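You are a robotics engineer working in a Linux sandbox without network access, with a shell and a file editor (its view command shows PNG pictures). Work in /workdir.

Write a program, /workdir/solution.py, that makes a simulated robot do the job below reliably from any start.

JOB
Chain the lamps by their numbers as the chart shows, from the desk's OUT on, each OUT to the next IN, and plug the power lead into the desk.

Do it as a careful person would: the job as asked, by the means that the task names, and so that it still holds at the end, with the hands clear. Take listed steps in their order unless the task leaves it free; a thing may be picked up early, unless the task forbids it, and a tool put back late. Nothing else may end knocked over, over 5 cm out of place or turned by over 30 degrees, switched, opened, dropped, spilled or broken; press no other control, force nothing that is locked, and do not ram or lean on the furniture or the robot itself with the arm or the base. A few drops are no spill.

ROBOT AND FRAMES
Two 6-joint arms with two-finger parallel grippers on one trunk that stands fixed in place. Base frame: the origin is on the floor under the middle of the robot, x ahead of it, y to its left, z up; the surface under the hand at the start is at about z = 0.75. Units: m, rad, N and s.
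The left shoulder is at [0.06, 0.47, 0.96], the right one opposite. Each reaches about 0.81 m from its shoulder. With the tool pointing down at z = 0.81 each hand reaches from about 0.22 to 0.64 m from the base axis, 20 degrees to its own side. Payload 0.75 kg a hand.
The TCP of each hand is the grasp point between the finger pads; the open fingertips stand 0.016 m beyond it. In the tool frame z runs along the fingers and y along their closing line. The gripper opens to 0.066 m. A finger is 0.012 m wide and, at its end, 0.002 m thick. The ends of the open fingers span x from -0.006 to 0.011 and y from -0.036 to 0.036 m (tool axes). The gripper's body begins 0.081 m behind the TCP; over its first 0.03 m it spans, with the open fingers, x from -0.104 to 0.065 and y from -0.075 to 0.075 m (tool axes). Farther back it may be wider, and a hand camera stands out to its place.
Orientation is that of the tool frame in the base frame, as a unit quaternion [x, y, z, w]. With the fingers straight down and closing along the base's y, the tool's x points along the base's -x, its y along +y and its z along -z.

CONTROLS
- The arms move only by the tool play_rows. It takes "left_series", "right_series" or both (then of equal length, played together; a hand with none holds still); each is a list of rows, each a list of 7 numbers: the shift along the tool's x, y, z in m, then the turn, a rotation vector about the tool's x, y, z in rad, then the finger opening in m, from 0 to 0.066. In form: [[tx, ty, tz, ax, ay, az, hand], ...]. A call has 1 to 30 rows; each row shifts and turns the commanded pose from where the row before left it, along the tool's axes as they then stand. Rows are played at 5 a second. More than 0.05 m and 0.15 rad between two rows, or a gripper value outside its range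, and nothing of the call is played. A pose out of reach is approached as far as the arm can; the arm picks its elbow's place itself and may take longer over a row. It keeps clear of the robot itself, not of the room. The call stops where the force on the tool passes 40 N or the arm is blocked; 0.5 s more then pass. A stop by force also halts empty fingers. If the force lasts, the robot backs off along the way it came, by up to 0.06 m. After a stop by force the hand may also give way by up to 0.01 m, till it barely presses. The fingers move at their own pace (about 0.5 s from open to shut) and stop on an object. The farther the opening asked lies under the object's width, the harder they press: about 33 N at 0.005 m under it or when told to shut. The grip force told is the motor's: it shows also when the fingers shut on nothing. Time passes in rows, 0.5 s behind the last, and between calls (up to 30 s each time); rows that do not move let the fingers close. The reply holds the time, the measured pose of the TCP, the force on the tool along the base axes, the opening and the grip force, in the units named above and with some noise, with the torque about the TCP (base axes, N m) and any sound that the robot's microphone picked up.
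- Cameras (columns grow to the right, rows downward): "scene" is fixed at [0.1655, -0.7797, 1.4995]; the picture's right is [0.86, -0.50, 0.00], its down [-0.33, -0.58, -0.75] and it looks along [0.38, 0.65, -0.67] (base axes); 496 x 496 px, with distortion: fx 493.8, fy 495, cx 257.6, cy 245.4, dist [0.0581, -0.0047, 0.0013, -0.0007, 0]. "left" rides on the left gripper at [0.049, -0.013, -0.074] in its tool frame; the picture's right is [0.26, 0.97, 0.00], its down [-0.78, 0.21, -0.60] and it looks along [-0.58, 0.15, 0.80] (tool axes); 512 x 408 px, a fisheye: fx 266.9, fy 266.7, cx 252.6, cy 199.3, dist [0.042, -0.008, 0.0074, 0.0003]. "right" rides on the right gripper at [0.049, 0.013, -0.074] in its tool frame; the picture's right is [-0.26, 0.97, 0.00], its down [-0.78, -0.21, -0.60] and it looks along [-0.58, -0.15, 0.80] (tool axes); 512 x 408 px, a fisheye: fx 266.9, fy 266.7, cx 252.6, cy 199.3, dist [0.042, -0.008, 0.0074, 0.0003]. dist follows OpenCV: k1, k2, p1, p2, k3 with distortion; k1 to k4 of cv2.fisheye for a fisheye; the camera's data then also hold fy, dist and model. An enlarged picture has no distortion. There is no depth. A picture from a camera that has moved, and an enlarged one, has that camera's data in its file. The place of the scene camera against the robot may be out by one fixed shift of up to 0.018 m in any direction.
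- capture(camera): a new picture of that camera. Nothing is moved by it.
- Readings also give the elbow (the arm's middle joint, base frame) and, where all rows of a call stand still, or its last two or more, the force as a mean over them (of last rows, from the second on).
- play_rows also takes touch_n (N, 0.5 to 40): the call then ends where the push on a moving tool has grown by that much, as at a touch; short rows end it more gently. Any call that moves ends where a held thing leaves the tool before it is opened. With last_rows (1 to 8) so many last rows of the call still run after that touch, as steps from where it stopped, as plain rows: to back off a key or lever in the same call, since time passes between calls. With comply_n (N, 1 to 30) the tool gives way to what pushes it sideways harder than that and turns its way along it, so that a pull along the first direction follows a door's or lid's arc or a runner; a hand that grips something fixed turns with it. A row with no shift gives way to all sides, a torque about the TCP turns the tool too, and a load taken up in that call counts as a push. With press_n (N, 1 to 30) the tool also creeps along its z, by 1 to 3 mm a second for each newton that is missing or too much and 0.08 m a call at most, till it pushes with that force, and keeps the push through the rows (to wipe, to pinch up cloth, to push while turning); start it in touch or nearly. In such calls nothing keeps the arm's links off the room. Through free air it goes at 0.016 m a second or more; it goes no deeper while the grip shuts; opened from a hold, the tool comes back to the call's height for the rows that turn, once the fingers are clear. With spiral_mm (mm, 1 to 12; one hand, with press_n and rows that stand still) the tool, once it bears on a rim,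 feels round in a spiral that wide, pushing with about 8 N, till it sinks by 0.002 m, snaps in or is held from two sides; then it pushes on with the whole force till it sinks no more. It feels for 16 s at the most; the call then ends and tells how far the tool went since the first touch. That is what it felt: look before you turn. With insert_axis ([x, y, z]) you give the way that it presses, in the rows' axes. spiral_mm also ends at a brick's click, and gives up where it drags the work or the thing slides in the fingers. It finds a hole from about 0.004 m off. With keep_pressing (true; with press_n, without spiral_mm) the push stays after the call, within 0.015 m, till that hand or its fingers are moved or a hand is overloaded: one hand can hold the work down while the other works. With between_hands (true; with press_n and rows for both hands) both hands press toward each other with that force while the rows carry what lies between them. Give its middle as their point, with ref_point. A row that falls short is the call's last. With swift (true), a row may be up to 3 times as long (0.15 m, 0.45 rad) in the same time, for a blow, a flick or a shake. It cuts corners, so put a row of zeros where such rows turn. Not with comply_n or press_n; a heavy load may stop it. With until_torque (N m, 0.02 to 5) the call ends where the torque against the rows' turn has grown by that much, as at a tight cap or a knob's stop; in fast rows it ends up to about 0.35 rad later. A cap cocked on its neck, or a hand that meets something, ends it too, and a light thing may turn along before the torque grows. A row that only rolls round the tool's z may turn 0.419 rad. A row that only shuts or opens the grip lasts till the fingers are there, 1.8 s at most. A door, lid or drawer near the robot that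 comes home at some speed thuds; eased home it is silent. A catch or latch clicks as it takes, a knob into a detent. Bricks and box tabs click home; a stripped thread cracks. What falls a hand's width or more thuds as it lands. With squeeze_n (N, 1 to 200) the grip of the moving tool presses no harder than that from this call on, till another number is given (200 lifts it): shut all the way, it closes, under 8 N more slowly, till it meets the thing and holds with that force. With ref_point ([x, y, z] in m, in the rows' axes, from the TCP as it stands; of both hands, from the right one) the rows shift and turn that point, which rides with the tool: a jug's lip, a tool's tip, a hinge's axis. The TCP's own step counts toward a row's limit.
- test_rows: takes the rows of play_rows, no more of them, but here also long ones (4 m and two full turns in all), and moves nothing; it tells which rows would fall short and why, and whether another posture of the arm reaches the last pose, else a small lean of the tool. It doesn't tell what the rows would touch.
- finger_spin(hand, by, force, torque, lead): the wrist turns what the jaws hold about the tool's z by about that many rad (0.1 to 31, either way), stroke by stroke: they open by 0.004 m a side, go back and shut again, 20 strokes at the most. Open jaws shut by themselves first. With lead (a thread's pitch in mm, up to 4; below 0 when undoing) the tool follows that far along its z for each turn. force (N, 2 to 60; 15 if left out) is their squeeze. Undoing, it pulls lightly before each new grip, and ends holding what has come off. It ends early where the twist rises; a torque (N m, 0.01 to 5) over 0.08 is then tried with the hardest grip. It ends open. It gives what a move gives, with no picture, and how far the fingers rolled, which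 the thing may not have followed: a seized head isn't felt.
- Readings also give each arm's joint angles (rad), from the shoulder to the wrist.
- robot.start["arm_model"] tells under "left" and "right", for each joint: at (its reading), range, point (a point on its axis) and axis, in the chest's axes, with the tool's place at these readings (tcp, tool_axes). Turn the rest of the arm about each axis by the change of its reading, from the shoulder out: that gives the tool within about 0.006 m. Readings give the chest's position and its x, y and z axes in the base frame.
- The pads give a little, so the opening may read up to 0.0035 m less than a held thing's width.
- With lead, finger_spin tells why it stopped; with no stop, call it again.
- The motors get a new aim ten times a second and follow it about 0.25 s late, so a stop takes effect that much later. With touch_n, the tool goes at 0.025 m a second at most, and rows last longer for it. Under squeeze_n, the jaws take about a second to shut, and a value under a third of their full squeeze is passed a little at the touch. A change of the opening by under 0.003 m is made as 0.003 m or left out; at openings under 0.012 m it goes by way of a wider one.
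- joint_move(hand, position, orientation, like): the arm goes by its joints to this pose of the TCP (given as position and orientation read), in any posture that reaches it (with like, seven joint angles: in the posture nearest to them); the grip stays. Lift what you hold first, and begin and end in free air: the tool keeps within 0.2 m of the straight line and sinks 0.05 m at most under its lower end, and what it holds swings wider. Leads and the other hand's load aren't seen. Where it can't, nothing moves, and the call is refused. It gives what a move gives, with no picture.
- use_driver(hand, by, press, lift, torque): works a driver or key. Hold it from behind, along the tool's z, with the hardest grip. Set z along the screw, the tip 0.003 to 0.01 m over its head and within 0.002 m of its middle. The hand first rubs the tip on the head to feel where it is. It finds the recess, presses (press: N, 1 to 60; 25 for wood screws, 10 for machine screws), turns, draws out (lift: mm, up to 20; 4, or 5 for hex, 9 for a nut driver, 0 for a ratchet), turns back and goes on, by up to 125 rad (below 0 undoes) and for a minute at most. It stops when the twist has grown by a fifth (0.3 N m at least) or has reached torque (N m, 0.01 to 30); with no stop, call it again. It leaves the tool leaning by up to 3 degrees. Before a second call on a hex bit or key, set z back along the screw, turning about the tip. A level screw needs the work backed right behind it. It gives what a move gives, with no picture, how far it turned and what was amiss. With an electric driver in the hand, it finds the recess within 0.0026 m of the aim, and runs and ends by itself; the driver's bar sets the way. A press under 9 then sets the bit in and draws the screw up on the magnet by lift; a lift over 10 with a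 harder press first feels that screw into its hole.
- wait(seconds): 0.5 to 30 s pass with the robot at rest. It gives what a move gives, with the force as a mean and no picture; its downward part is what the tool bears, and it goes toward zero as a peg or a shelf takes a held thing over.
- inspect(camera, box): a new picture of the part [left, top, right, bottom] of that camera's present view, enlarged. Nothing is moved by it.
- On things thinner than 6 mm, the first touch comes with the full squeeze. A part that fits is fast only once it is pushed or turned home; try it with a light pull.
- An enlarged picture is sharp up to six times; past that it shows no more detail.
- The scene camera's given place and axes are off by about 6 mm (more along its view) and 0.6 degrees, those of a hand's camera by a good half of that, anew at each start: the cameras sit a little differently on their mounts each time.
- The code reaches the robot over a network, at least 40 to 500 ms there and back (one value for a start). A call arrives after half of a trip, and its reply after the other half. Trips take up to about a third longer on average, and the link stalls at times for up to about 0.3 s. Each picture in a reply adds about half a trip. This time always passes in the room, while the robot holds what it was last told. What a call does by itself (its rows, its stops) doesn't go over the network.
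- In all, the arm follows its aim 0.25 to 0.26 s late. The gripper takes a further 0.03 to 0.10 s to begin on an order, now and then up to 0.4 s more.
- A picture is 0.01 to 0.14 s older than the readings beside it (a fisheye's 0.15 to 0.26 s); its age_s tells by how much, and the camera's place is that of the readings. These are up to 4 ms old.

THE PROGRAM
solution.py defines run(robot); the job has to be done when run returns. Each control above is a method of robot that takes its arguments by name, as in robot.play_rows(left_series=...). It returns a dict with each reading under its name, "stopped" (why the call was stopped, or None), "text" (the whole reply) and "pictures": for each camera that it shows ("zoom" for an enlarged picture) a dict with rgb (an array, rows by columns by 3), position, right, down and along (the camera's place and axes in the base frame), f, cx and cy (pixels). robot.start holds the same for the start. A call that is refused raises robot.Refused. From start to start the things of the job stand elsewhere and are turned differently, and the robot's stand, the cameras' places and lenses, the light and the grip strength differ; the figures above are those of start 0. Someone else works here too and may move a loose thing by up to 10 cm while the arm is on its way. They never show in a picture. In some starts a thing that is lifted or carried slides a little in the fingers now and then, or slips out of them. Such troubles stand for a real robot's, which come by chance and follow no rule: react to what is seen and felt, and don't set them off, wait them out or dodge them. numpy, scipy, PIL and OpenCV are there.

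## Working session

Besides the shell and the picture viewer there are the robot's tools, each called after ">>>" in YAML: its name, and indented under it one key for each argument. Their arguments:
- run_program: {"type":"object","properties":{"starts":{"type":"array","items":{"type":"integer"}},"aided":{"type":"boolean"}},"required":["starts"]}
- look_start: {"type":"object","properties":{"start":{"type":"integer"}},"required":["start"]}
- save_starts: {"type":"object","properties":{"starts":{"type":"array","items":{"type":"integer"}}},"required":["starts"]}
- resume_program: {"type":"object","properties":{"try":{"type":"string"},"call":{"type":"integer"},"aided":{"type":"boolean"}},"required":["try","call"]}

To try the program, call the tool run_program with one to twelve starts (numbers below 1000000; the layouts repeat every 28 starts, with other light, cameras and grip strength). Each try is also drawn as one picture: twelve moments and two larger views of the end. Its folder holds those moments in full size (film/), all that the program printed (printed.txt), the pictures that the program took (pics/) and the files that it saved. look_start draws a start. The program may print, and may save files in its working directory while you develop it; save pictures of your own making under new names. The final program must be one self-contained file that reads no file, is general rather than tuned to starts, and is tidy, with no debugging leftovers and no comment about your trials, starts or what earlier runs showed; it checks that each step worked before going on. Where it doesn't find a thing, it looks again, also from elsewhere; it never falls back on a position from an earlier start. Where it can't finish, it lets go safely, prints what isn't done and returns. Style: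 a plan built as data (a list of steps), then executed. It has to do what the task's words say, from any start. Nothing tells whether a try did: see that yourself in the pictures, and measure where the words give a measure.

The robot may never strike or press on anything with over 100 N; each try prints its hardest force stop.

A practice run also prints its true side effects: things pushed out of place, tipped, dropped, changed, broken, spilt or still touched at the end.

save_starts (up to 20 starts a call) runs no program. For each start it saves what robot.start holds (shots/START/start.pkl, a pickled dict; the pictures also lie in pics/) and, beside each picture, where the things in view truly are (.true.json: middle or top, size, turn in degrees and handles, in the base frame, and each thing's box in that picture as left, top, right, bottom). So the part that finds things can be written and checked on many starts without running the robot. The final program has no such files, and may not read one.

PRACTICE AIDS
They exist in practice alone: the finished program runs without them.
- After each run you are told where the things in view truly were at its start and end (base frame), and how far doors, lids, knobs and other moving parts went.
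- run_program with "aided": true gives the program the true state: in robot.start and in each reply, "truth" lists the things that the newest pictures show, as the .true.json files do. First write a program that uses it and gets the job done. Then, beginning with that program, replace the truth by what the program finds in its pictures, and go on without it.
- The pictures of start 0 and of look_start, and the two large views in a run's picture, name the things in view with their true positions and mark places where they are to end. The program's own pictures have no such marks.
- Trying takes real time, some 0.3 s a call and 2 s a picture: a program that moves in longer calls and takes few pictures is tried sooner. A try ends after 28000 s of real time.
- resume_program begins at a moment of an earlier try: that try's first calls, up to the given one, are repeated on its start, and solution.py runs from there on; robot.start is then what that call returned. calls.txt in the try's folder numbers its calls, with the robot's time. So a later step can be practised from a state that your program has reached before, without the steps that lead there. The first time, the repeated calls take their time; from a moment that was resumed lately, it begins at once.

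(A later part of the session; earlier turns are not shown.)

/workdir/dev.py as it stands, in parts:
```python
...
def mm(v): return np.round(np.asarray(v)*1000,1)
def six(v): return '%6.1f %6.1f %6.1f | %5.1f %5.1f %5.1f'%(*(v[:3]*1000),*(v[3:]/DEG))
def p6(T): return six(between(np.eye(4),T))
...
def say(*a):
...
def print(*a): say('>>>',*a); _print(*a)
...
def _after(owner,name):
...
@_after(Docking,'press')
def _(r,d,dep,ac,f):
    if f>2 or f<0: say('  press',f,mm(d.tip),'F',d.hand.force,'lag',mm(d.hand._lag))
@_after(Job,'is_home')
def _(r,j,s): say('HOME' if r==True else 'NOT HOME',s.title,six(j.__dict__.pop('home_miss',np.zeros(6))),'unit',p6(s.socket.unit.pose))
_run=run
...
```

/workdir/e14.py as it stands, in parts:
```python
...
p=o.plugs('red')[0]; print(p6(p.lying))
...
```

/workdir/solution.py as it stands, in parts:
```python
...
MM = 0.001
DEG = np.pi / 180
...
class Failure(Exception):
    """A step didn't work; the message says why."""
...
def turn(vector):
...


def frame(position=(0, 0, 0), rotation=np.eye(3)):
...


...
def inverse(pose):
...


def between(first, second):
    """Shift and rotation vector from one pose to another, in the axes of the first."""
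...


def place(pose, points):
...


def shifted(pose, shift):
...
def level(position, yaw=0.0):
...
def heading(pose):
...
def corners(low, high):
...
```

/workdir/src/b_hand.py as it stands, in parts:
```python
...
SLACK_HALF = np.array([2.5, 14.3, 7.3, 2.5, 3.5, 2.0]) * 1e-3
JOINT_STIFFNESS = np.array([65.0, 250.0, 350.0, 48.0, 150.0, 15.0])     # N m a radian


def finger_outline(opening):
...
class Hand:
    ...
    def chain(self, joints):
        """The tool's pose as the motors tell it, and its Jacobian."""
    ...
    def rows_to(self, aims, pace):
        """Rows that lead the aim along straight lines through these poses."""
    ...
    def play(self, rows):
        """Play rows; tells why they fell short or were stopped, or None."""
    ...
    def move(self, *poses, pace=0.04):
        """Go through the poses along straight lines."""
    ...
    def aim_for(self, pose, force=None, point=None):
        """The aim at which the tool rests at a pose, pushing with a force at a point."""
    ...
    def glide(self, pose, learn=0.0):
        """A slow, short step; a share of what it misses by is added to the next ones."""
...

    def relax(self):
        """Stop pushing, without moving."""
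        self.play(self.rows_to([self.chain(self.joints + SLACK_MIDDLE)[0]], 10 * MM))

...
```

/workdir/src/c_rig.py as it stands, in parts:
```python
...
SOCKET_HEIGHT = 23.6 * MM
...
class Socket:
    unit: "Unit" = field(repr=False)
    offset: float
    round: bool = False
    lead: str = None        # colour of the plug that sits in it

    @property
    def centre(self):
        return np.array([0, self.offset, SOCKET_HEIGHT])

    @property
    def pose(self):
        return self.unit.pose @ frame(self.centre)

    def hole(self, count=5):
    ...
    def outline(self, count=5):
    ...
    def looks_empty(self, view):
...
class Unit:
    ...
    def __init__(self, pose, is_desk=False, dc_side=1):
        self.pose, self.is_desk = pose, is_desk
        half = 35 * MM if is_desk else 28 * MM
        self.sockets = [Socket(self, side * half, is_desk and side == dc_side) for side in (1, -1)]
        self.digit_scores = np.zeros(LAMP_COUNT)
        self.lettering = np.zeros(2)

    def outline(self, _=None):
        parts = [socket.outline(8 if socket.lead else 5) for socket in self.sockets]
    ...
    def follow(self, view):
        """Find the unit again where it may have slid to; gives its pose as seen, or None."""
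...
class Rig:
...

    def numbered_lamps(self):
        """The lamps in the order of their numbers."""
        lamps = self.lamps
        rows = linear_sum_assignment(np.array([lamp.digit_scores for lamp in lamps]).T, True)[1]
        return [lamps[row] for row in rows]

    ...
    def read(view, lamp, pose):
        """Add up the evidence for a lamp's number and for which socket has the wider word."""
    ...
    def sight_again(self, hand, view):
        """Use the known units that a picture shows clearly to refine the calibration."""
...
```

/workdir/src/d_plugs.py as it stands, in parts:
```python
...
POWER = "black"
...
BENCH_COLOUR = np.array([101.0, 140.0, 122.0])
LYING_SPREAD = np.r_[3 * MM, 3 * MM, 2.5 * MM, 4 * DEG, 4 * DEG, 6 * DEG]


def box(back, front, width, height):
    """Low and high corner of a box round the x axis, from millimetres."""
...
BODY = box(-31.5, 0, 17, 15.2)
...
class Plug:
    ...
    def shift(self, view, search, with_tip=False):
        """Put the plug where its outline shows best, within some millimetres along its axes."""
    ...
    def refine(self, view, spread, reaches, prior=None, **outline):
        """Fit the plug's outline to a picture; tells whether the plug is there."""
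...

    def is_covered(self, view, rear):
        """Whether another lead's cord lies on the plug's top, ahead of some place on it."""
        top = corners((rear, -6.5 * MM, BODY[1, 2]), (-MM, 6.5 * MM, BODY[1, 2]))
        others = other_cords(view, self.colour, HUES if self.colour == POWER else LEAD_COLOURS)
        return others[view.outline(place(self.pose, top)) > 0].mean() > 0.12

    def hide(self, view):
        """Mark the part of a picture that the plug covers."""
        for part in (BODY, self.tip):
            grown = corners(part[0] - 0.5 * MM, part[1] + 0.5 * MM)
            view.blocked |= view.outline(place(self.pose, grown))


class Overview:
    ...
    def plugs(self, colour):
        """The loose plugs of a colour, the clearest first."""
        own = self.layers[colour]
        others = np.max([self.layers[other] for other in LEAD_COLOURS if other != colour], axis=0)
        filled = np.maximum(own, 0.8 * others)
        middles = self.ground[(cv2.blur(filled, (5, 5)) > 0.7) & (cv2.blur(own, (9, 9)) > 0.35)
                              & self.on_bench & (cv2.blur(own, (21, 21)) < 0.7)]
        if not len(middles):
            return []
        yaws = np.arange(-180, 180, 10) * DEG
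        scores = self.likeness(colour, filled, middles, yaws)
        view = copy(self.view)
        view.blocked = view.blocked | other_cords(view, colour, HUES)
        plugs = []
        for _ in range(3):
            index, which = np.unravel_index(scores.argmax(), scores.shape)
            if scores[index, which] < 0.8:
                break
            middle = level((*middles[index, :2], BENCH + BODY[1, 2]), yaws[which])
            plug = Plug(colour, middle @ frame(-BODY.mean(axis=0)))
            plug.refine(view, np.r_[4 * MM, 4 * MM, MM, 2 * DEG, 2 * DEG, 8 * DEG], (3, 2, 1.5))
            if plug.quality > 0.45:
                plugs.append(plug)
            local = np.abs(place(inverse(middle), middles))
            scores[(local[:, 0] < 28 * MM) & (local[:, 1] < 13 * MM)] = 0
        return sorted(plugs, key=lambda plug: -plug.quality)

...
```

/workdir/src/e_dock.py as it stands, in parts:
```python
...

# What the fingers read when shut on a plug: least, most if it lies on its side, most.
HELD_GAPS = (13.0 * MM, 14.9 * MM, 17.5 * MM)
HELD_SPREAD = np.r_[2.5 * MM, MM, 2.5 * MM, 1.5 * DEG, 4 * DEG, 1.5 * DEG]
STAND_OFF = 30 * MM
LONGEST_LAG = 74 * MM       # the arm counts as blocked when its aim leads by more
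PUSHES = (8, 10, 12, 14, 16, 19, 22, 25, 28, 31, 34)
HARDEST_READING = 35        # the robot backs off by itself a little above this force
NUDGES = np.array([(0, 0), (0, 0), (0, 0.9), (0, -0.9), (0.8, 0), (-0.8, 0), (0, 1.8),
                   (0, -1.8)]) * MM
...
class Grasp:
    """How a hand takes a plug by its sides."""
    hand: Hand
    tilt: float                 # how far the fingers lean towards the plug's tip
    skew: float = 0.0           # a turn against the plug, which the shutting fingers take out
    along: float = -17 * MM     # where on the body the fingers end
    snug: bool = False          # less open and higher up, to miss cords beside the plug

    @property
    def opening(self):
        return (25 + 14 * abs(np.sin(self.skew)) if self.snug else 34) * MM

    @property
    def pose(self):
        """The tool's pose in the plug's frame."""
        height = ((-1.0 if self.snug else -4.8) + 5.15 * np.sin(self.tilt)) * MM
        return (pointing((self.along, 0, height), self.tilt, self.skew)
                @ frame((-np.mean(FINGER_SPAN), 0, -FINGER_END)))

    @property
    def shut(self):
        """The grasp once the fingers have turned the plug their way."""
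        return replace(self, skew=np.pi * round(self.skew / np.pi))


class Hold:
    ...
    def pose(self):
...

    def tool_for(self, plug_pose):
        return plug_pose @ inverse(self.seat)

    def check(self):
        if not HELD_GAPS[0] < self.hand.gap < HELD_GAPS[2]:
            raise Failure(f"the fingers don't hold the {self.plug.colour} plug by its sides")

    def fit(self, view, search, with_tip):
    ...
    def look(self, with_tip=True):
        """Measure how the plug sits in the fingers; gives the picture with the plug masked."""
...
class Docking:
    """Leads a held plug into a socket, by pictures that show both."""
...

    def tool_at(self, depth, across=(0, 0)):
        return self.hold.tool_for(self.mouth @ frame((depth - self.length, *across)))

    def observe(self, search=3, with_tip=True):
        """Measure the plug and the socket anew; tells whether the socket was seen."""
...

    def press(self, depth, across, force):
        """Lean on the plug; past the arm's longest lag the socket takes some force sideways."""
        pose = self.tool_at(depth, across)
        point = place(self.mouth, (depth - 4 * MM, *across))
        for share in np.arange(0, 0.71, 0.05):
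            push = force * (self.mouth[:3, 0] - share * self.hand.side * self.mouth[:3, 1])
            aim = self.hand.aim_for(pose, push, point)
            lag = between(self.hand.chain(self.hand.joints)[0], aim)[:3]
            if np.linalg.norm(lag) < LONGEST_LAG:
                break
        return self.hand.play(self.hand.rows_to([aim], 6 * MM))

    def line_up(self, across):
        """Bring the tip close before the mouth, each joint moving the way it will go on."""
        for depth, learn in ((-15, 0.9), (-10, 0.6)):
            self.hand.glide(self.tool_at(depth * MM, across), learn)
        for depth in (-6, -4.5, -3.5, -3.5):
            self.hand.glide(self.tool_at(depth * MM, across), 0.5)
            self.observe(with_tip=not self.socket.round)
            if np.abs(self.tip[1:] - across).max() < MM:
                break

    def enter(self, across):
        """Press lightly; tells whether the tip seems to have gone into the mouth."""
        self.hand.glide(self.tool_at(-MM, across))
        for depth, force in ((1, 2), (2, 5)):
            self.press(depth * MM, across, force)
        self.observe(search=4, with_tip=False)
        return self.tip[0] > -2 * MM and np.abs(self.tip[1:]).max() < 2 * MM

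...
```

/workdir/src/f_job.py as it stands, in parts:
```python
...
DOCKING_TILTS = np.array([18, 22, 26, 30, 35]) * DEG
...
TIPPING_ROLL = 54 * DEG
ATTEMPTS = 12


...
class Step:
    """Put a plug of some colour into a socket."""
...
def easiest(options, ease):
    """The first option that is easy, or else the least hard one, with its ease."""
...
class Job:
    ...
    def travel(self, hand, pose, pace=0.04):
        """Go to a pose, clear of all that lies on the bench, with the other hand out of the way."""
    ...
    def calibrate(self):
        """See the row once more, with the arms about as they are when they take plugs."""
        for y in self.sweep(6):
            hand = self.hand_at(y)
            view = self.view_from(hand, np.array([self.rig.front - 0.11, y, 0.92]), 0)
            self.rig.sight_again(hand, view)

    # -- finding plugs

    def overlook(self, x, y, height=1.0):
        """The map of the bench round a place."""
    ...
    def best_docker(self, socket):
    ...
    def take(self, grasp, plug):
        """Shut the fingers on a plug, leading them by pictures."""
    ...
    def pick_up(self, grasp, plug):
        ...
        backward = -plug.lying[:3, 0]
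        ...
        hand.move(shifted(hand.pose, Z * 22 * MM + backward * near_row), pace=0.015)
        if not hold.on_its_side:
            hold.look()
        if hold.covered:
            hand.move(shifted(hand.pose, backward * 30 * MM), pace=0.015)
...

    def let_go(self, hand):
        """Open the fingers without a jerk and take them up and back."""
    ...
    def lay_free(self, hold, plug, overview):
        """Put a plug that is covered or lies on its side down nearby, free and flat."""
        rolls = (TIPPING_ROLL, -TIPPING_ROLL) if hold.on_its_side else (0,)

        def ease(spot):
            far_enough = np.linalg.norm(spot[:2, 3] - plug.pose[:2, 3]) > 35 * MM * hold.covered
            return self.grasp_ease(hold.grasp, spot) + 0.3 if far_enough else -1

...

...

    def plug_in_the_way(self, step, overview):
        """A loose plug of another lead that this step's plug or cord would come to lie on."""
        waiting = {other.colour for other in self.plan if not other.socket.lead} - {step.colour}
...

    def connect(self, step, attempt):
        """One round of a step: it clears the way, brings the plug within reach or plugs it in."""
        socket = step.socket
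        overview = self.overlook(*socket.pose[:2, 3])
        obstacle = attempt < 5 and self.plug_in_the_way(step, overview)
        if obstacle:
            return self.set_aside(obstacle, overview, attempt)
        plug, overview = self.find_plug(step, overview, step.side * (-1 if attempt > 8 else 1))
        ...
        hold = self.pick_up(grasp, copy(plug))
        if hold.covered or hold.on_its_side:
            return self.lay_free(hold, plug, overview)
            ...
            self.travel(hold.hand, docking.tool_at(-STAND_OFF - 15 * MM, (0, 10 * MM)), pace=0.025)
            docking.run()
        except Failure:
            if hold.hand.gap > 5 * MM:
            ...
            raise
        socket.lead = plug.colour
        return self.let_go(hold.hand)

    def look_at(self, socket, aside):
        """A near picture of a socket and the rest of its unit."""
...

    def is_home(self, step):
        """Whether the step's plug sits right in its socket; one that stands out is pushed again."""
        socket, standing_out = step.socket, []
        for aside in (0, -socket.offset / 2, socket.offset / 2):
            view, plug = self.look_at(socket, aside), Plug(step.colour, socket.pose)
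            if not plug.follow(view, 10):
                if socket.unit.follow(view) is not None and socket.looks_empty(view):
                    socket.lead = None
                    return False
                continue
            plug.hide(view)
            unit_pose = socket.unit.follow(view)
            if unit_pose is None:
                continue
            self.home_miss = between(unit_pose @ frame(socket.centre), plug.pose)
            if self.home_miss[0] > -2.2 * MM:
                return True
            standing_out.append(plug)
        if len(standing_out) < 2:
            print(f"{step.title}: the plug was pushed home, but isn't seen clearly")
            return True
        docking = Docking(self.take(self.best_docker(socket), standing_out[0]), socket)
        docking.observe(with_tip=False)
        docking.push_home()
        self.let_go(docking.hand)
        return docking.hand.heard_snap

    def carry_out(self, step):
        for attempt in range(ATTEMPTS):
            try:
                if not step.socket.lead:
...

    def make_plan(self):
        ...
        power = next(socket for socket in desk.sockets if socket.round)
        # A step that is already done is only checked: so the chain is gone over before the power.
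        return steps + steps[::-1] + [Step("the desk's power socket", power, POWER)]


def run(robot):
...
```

```bash
cd /workdir && cp -r src src_018 && python3 - <<'E'
import re
def sub(path,old,new,count=1):
    s=open(path).read(); assert s.count(old)>=1,(path,old); assert count!=1 or s.count(old)==1,(path,old,s.count(old)); open(path,'w').write(s.replace(old,new))

# ---- hand
sub('src/b_hand.py','''JOINT_STIFFNESS = np.array([65.0, 250.0, 350.0, 48.0, 150.0, 15.0])     # N m a radian
''','''JOINT_STIFFNESS = np.array([65.0, 250.0, 350.0, 48.0, 150.0, 15.0])     # N m a radian
LONGEST_LAG = 74 * MM       # the arm counts as blocked when its aim leads by more
''')
sub('src/b_hand.py','''    def relax(self):
''','''    def press(self, pose, contact, force):
        """Push along the x of a contact's frame, and partly sideways if the aim would lead too far."""
        for share in np.arange(0, 0.71, 0.05):
            push = force * (contact[:3, 0] - share * self.side * contact[:3, 1])
            aim = self.aim_for(pose, push, contact[:3, 3])
            if np.linalg.norm(between(self.chain(self.joints)[0], aim)[:3]) < LONGEST_LAG:
                break
        return self.play(self.rows_to([aim], 6 * MM))

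    def relax(self):
''')

# ---- rig
sub('src/c_rig.py','''    lead: str = None        # colour of the plug that sits in it
''','''    lead: str = None        # colour of the plug that sits in it
    clicked: bool = False
''')
sub('src/c_rig.py','''        self.lettering = np.zeros(2)
''','''        self.lettering = np.zeros(2)
        self.backed = True      # whether it stands against the rail behind the row
''')
sub('src/c_rig.py','''    def numbered_lamps(self):
''','''    @property
    def yaw(self):
        return np.median([heading(unit.pose) for unit in self.units])

    def note_gaps(self):
        """Mark the units that stand ahead of the others, and so clear of the rail."""
        depths = [unit.pose[:3, 3] @ turn(Z * self.yaw)[:, 0] for unit in self.units]
        for unit, depth in zip(self.units, depths):
            unit.backed = depth > sorted(depths)[-2] - 4 * MM

    def numbered_lamps(self):
''')

# ---- plugs
sub('src/d_plugs.py','''            plug = Plug(colour, middle @ frame(-BODY.mean(axis=0)))
            plug.refine(view, np.r_[4 * MM, 4 * MM, MM, 2 * DEG, 2 * DEG, 8 * DEG], (3, 2, 1.5))
            if plug.quality > 0.45:
''','''            # A white plug may look longer by its shiny tip.
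            fits = [Plug(colour, middle @ frame(-BODY.mean(axis=0) - X * back * MM))
                    for back in ((0, 6) if colour == "white" else (0,))]
            for plug in fits:
                plug.refine(view, OVERVIEW_SPREAD, (3, 2, 1.5))
            plug = max(fits, key=lambda plug: plug.quality)
            if plug.quality > 0.45:
''')
sub('src/d_plugs.py','''LYING_SPREAD = np.r_[3 * MM, 3 * MM, 2.5 * MM, 4 * DEG, 4 * DEG, 6 * DEG]
''','''# How far a plug's pose may be off, along and about its axes.
OVERVIEW_SPREAD = np.r_[4 * MM, 4 * MM, MM, 2 * DEG, 2 * DEG, 8 * DEG]
LYING_SPREAD = np.r_[3 * MM, 3 * MM, 2.5 * MM, 4 * DEG, 4 * DEG, 6 * DEG]
SEATED_SPREAD = np.r_[5 * MM, 0.5 * MM, 0.1 * MM, DEG, 0.2 * DEG, 3 * DEG]
''')
sub('src/d_plugs.py','''    def is_covered(self, view, rear):
''','''    def standing_out(self, view, mouth):
        """How far the plug stands out of a socket, judged by its part that is clear of the plate."""
        seated = Plug(self.colour, mouth @ level((0, 0, 0), between(mouth, self.pose)[5]))
        view.blocked = view.blocked | view.outline(place(mouth, corners(*box(-9, 0, 28, 24))))
        seated.shift(view, (8, 0, 0))
        seen = seated.refine(view, SEATED_SPREAD, (2, 1, 0.6))
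        return -between(mouth, (seated if seen else self).pose)[0]

    def is_covered(self, view, rear):
''')

# ---- dock
s=open('src/e_dock.py').read()
s=s.replace('''# What the fingers read when shut on a plug: least, most if it lies on its side, most.
HELD_GAPS = (13.0 * MM, 14.9 * MM, 17.5 * MM)
''','''# Between these readings the fingers hold a plug by top and bottom, by its sides, or askew.
HELD_GAPS = np.array([13.0, 14.9, 17.5, 23.5]) * MM
''')
s=s.replace('''LONGEST_LAG = 74 * MM       # the arm counts as blocked when its aim leads by more
PUSHES = (8, 10, 12, 14, 16, 19, 22, 25, 28, 31, 34)
''','''# Force, pitch and yaw of each push; the wiggles free a plug that has wedged.
PUSHES = ((12, 0, 0), (14, 0, 0), (16, 0, 0), (19, 0, 0), (22, 0, 0), (22, 0, 4), (22, 0, -4),
          (22, -4, 0), (25, 0, 0), (25, 0, 7), (25, 0, -7), (25, -4, 0), (28, 0, 0))
''')
s=s.replace('''    def tool_for(self, plug_pose):
''','''    @property
    def by_its_sides(self):
        return HELD_GAPS[1] <= self.hand.gap < HELD_GAPS[2]

    def tool_for(self, plug_pose):
''')
s=s.replace('''        if not HELD_GAPS[0] < self.hand.gap < HELD_GAPS[2]:
            raise Failure(f"the fingers don't hold the {self.plug.colour} plug by its sides")
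''','''        if not HELD_GAPS[0] < self.hand.gap < HELD_GAPS[-1]:
            raise Failure(f"the fingers don't hold the {self.plug.colour} plug")
''')
s=s.replace('''    def tool_at(self, depth, across=(0, 0)):
        return self.hold.tool_for(self.mouth @ frame((depth - self.length, *across)))
''','''    def tool_at(self, depth, across=(0, 0), lean=(0, 0, 0)):
        tip = self.mouth @ frame((depth, *across), turn(lean))
        return self.hold.tool_for(tip @ frame(-X * self.length))
''')
a=s.index('    def press(self, depth'); b=s.index('    def line_up')
s=s[:a]+'''    def press(self, depth, across, force, lean=(0, 0, 0)):
        contact = self.mouth @ frame((depth - 4 * MM, *across))
        return self.hand.press(self.tool_at(depth, across, lean), contact, force)

'''+s[b:]
a=s.index('    def enter(self')
s=s[:a]+'''    def try_entry(self, across):
        """Press lightly; tells whether the tip has gone into the mouth."""
        self.hand.glide(self.tool_at(-MM, across))
        for depth, force in ((1, 2), (2, 5)):
            self.press(depth * MM, across, force)
        self.observe(search=4, with_tip=False)
        for force in (8, 10):
            self.press(self.tip[0] + 2 * MM, self.tip[1:], force)
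        return self.tip[0] > MM

    def enter(self):
        """Set the tip into the mouth; after a miss it draws back and tries a little beside."""
        for across in NUDGES:
            self.hand.glide(self.tool_at(-STAND_OFF))
            if not self.observe(search=14):
                raise Failure("the socket isn't seen past the plug")
            self.line_up(across)
            if self.try_entry(across):
                self.socket.unit.pose[:2, 3] += (self.mouth - self.socket.pose)[:2, 3]
                return
            self.press(self.tip[0] - 4 * MM, self.tip[1:], -3)
        raise Failure("the plug doesn't go into the socket")

    def push_home(self):
        """Push harder and harder; tells whether the plug has clicked."""
        for force, *lean in PUSHES:
            if self.hand.heard_snap or np.linalg.norm(self.hand.force) > HARDEST_READING:
                break
            if self.press(self.tip[0] + 2 * MM, self.tip[1:], force, np.r_[0, lean] * DEG):
                break
        return self.hand.heard_snap
'''
open('src/e_dock.py','w').write(s)

# ---- job
s=open('src/f_job.py').read()
s=s.replace('''ATTEMPTS = 12
''','''SLIDING_PUSHES = (2, 5, 8, 11, 13, 15, *[17] * 10)
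FLUSH = 2 * MM          # how far a plug that has clicked may seem to stand out
ATTEMPTS = 12
''')
s=s.replace('''            self.rig.sight_again(hand, view)
''','''            self.rig.sight_again(hand, view)
        self.rig.note_gaps()
''')
s=s.replace('''        if not hold.on_its_side:
            hold.look()
''','''        if hold.by_its_sides:
            hold.look()
''')
s=s.replace('''        """Put a plug that is covered or lies on its side down nearby, free and flat."""
        rolls = (TIPPING_ROLL, -TIPPING_ROLL) if hold.on_its_side else (0,)

        def ease(spot):
            far_enough = np.linalg.norm(spot[:2, 3] - plug.pose[:2, 3]) > 35 * MM * hold.covered
''','''        """Put a plug that is covered or didn't lie flat down nearby, free and flat."""
        rolls, least = ((TIPPING_ROLL, -TIPPING_ROLL), 0) if hold.on_its_side else ((0,), 35 * MM)

        def ease(spot):
            far_enough = np.linalg.norm(spot[:2, 3] - plug.pose[:2, 3]) >= least
''')
s=s.replace('''    def plug_in_the_way(self, step, overview):
''','''    def slide_back(self, socket):
        """Slide a socket's unit against the rail by its middle; a plug's push would turn it."""
        face = level(socket.unit.pose[:3, 3] + Z * (SOCKET_HEIGHT + 6 * MM), self.rig.yaw)
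        ways = (Grasp(*way, along=-4.6 * MM) for way in product(self.hands, DOCKING_TILTS[2:]))
        grasp = easiest(ways, lambda way: min(way.hand.ease(face @ frame(X * ahead) @ way.pose)
                                              for ahead in (-25 * MM, 15 * MM)))[0]
        hand, depth = grasp.hand, -2 * MM
        hand.opening = 12 * MM
        self.travel(hand, face @ frame(-X * 25 * MM) @ grasp.pose)
        for back, learn in ((14, 0.9), (7, 0.6), (2, 0)):
            hand.glide(face @ frame(-X * back * MM) @ grasp.pose, learn)
        for force in SLIDING_PUSHES:
            contact = face @ frame(X * (depth + 2 * MM))
            stopped = hand.press(contact @ grasp.pose, contact, force)
            before, depth = depth, between(face, hand.pose @ inverse(grasp.pose))[0]
            if stopped or (force == SLIDING_PUSHES[-1] and depth < before + MM):
                break
        hand.relax()
        hand.move(shifted(hand.pose, (-15 * MM, 0, 10 * MM)), pace=0.015)
        socket.unit.pose = level(socket.unit.pose[:3, 3] + X * max(depth - 2 * MM, 0), self.rig.yaw)
        socket.unit.backed = socket.unit.follow(self.look_at(socket, 0)) is not None

    def plug_in_the_way(self, step, overview):
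''')
s=s.replace('''        socket = step.socket
        overview = self.overlook(*socket.pose[:2, 3])
''','''        socket = step.socket
        if not socket.unit.backed:
            self.slide_back(socket)
        overview = self.overlook(*socket.pose[:2, 3])
''')
s=s.replace('if hold.covered or hold.on_its_side:','if hold.covered or not hold.by_its_sides:')
s=s.replace('''            docking.run()
''','''            docking.enter()
''')
s=s.replace('''        socket.lead = plug.colour
        return self.let_go(hold.hand)
''','''        socket.lead = plug.colour
        socket.unit.backed = socket.clicked = docking.push_home()
        return self.let_go(hold.hand)
''')
a=s.index('    def is_home(self'); b=s.index('    def carry_out')
s=s[:a]+'''    def is_home(self, step):
        """Whether the step's plug sits right in its socket; one that stands out is pushed again."""
        socket, standing_out = step.socket, []
        for aside in (0, -socket.offset / 2, socket.offset / 2):
            view, plug = self.look_at(socket, aside), Plug(step.colour, socket.pose)
            seen, rest = plug.follow(view, 10), copy(view)
            if seen:
                plug.hide(rest)
            unit_pose = socket.unit.follow(rest)
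            if unit_pose is not None and socket.looks_empty(rest):
                socket.lead = None
                return False
            if seen and unit_pose is not None:
                standing_out.append((plug.standing_out(view, unit_pose @ frame(socket.centre)), plug))
                if standing_out[-1][0] < (FLUSH if socket.clicked else FLUSH / 2):
                    return True
        if socket.clicked and len(standing_out) < 2:
            print(f"{step.title}: the plug has clicked, but isn't seen clearly")
            return True
        if not standing_out:
            socket.lead = None
            return False
        gap, plug = min(standing_out, key=lambda entry: entry[0])
        docking = Docking(self.take(self.best_docker(socket), plug), socket)
        docking.observe(with_tip=False)
        socket.clicked = docking.push_home() or (socket.clicked and gap < 1.5 * FLUSH)
        self.let_go(docking.hand)
        return socket.clicked

'''+s[b:]
s=s.replace('''        # A step that is already done is only checked: so the chain is gone over before the power.
        return steps + steps[::-1] + [Step("the desk's power socket", power, POWER)]
''','''        # A step that is already done is only checked: so the chain is gone over before the power,
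        # and the plug beside the power's once more after it.
        return steps + steps[::-1] + [Step("the desk's power socket", power, POWER), steps[0]]
''')
open('src/f_job.py','w').write(s)
sub('src/d_plugs.py','''            view.blocked |= view.outline(place(self.pose, grown))
''','''            view.blocked = view.blocked | view.outline(place(self.pose, grown))
''')

# ---- dev
sub('dev.py',"six(j.__dict__.pop('home_miss',np.zeros(6))),","'clicked' if s.socket.clicked else 'NO CLICK',")
sub('dev.py',"def _(r,d,dep,ac,f):\n    if f>2 or f<0: say('  press',f,mm(d.tip),'F',d.hand.force,'lag',mm(d.hand._lag))",
"""def _(r,d,dep,ac,f,lean=None):
    if f>2 or f<0: say('  press',f,mm(d.tip),'F',d.hand.force,'lag',mm(d.hand._lag),'' if lean is None or not np.any(lean) else 'WIGGLE %s'%(np.array(lean)/DEG))
@_after(Plug,'standing_out')
def _(r,p,v,m): say('   out %.1f'%(r*1e3),six(between(m,p.pose)))
@_after(Rig,'note_gaps')
def _(r,g): say('gaps',[(round(u.pose[0,3]*1e3),round(u.pose[1,3]*1e3),round(heading(u.pose)/DEG,1),bool(u.backed)) for u in sorted(g.units,key=lambda u:-u.pose[1,3])])
@_after(Job,'slide_back')
def _(r,j,s): say('SLID',p6(s.unit.pose),s.unit.backed)
@_after(Hand,'press')
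def _(r,h,pose,c,f):
    import sys
    if sys._getframe(2).f_code.co_name=='slide_back': say('  slide',f,six(between(pose,h.pose)),mm(h.pose[:3,3]),'F',h.force)""")
E
sh build.sh && python3 -c "import ast;ast.parse(open('/workdir/solution.py').read())" && python3 -m pyflakes solution.py 2>&1 | head; grep -n "def hide" -A6 src/d_plugs.py; cat e14.py | head -40
```

```text
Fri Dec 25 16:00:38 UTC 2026
python3.13: No module named pyflakes
199:    def hide(self, view):
200-        """Mark the part of a picture that the plug covers."""
201-        for part in (BODY, self.tip):
202-            grown = corners(part[0] - 0.5 * MM, part[1] + 0.5 * MM)
203-            view.blocked = view.blocked | view.outline(place(self.pose, grown))
204-
205-
from off import *
import time
class R: pass
r=R(); r.start=pickle.load(open('shots/0/start.pkl','rb'))
J=Job(r)
J.rig.units=[Unit(level((.498,.19,.75)),True,1)]+[Unit(level((.498,y,.75))) for y in(.05,-.078,-.206,-.334,-.462)]
for u,k in zip(J.rig.lamps,(0,2,1,3,4)): u.digit_scores[k]=1; u.lettering[1]=1
J.last_seen={c:np.array([.4,y]) for c,y in zip(('yellow','red','white','blue','orange'),(.17,-.04,-.14,-.27,-.41))}
J.plan=J.make_plan()
v=list(views('017_start0',{33}))[0]
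o=Overview(v,.498)
p=o.plugs('red')[0]; print(p6(p.lying))
for st in J.plan[:10]: print(st.title,mm(st.socket.intrusion(p.lying)))
t=time.time(); g=J.docking_grasp(p,o,J.plan[3].socket,0); print(g,time.time()-t)
t=time.time(); s=J.free_spot(p,o,lambda s:J.grasp_ease(g,s)); print(p6(s[0]),s[1],time.time()-t)
t=time.time(); s=J.free_spot(p,o,lambda s:J.grasp_ease(g,s)+.3,TIPPING_ROLL); print(p6(s[0]),s[1],time.time()-t)
t=time.time(); s=J.free_spot(p,o,lambda s:J.grasp_ease(g,s)+.3,-TIPPING_ROLL); print(p6(s[0]),s[1],time.time()-t)
print(J.plug_in_the_way(J.plan[4],o))
save('a.png',np.dstack([o.clutter(p)*255,o.on_bench*100,o.shown*100]).astype(np.uint8).repeat(3,0).repeat(3,1))
```

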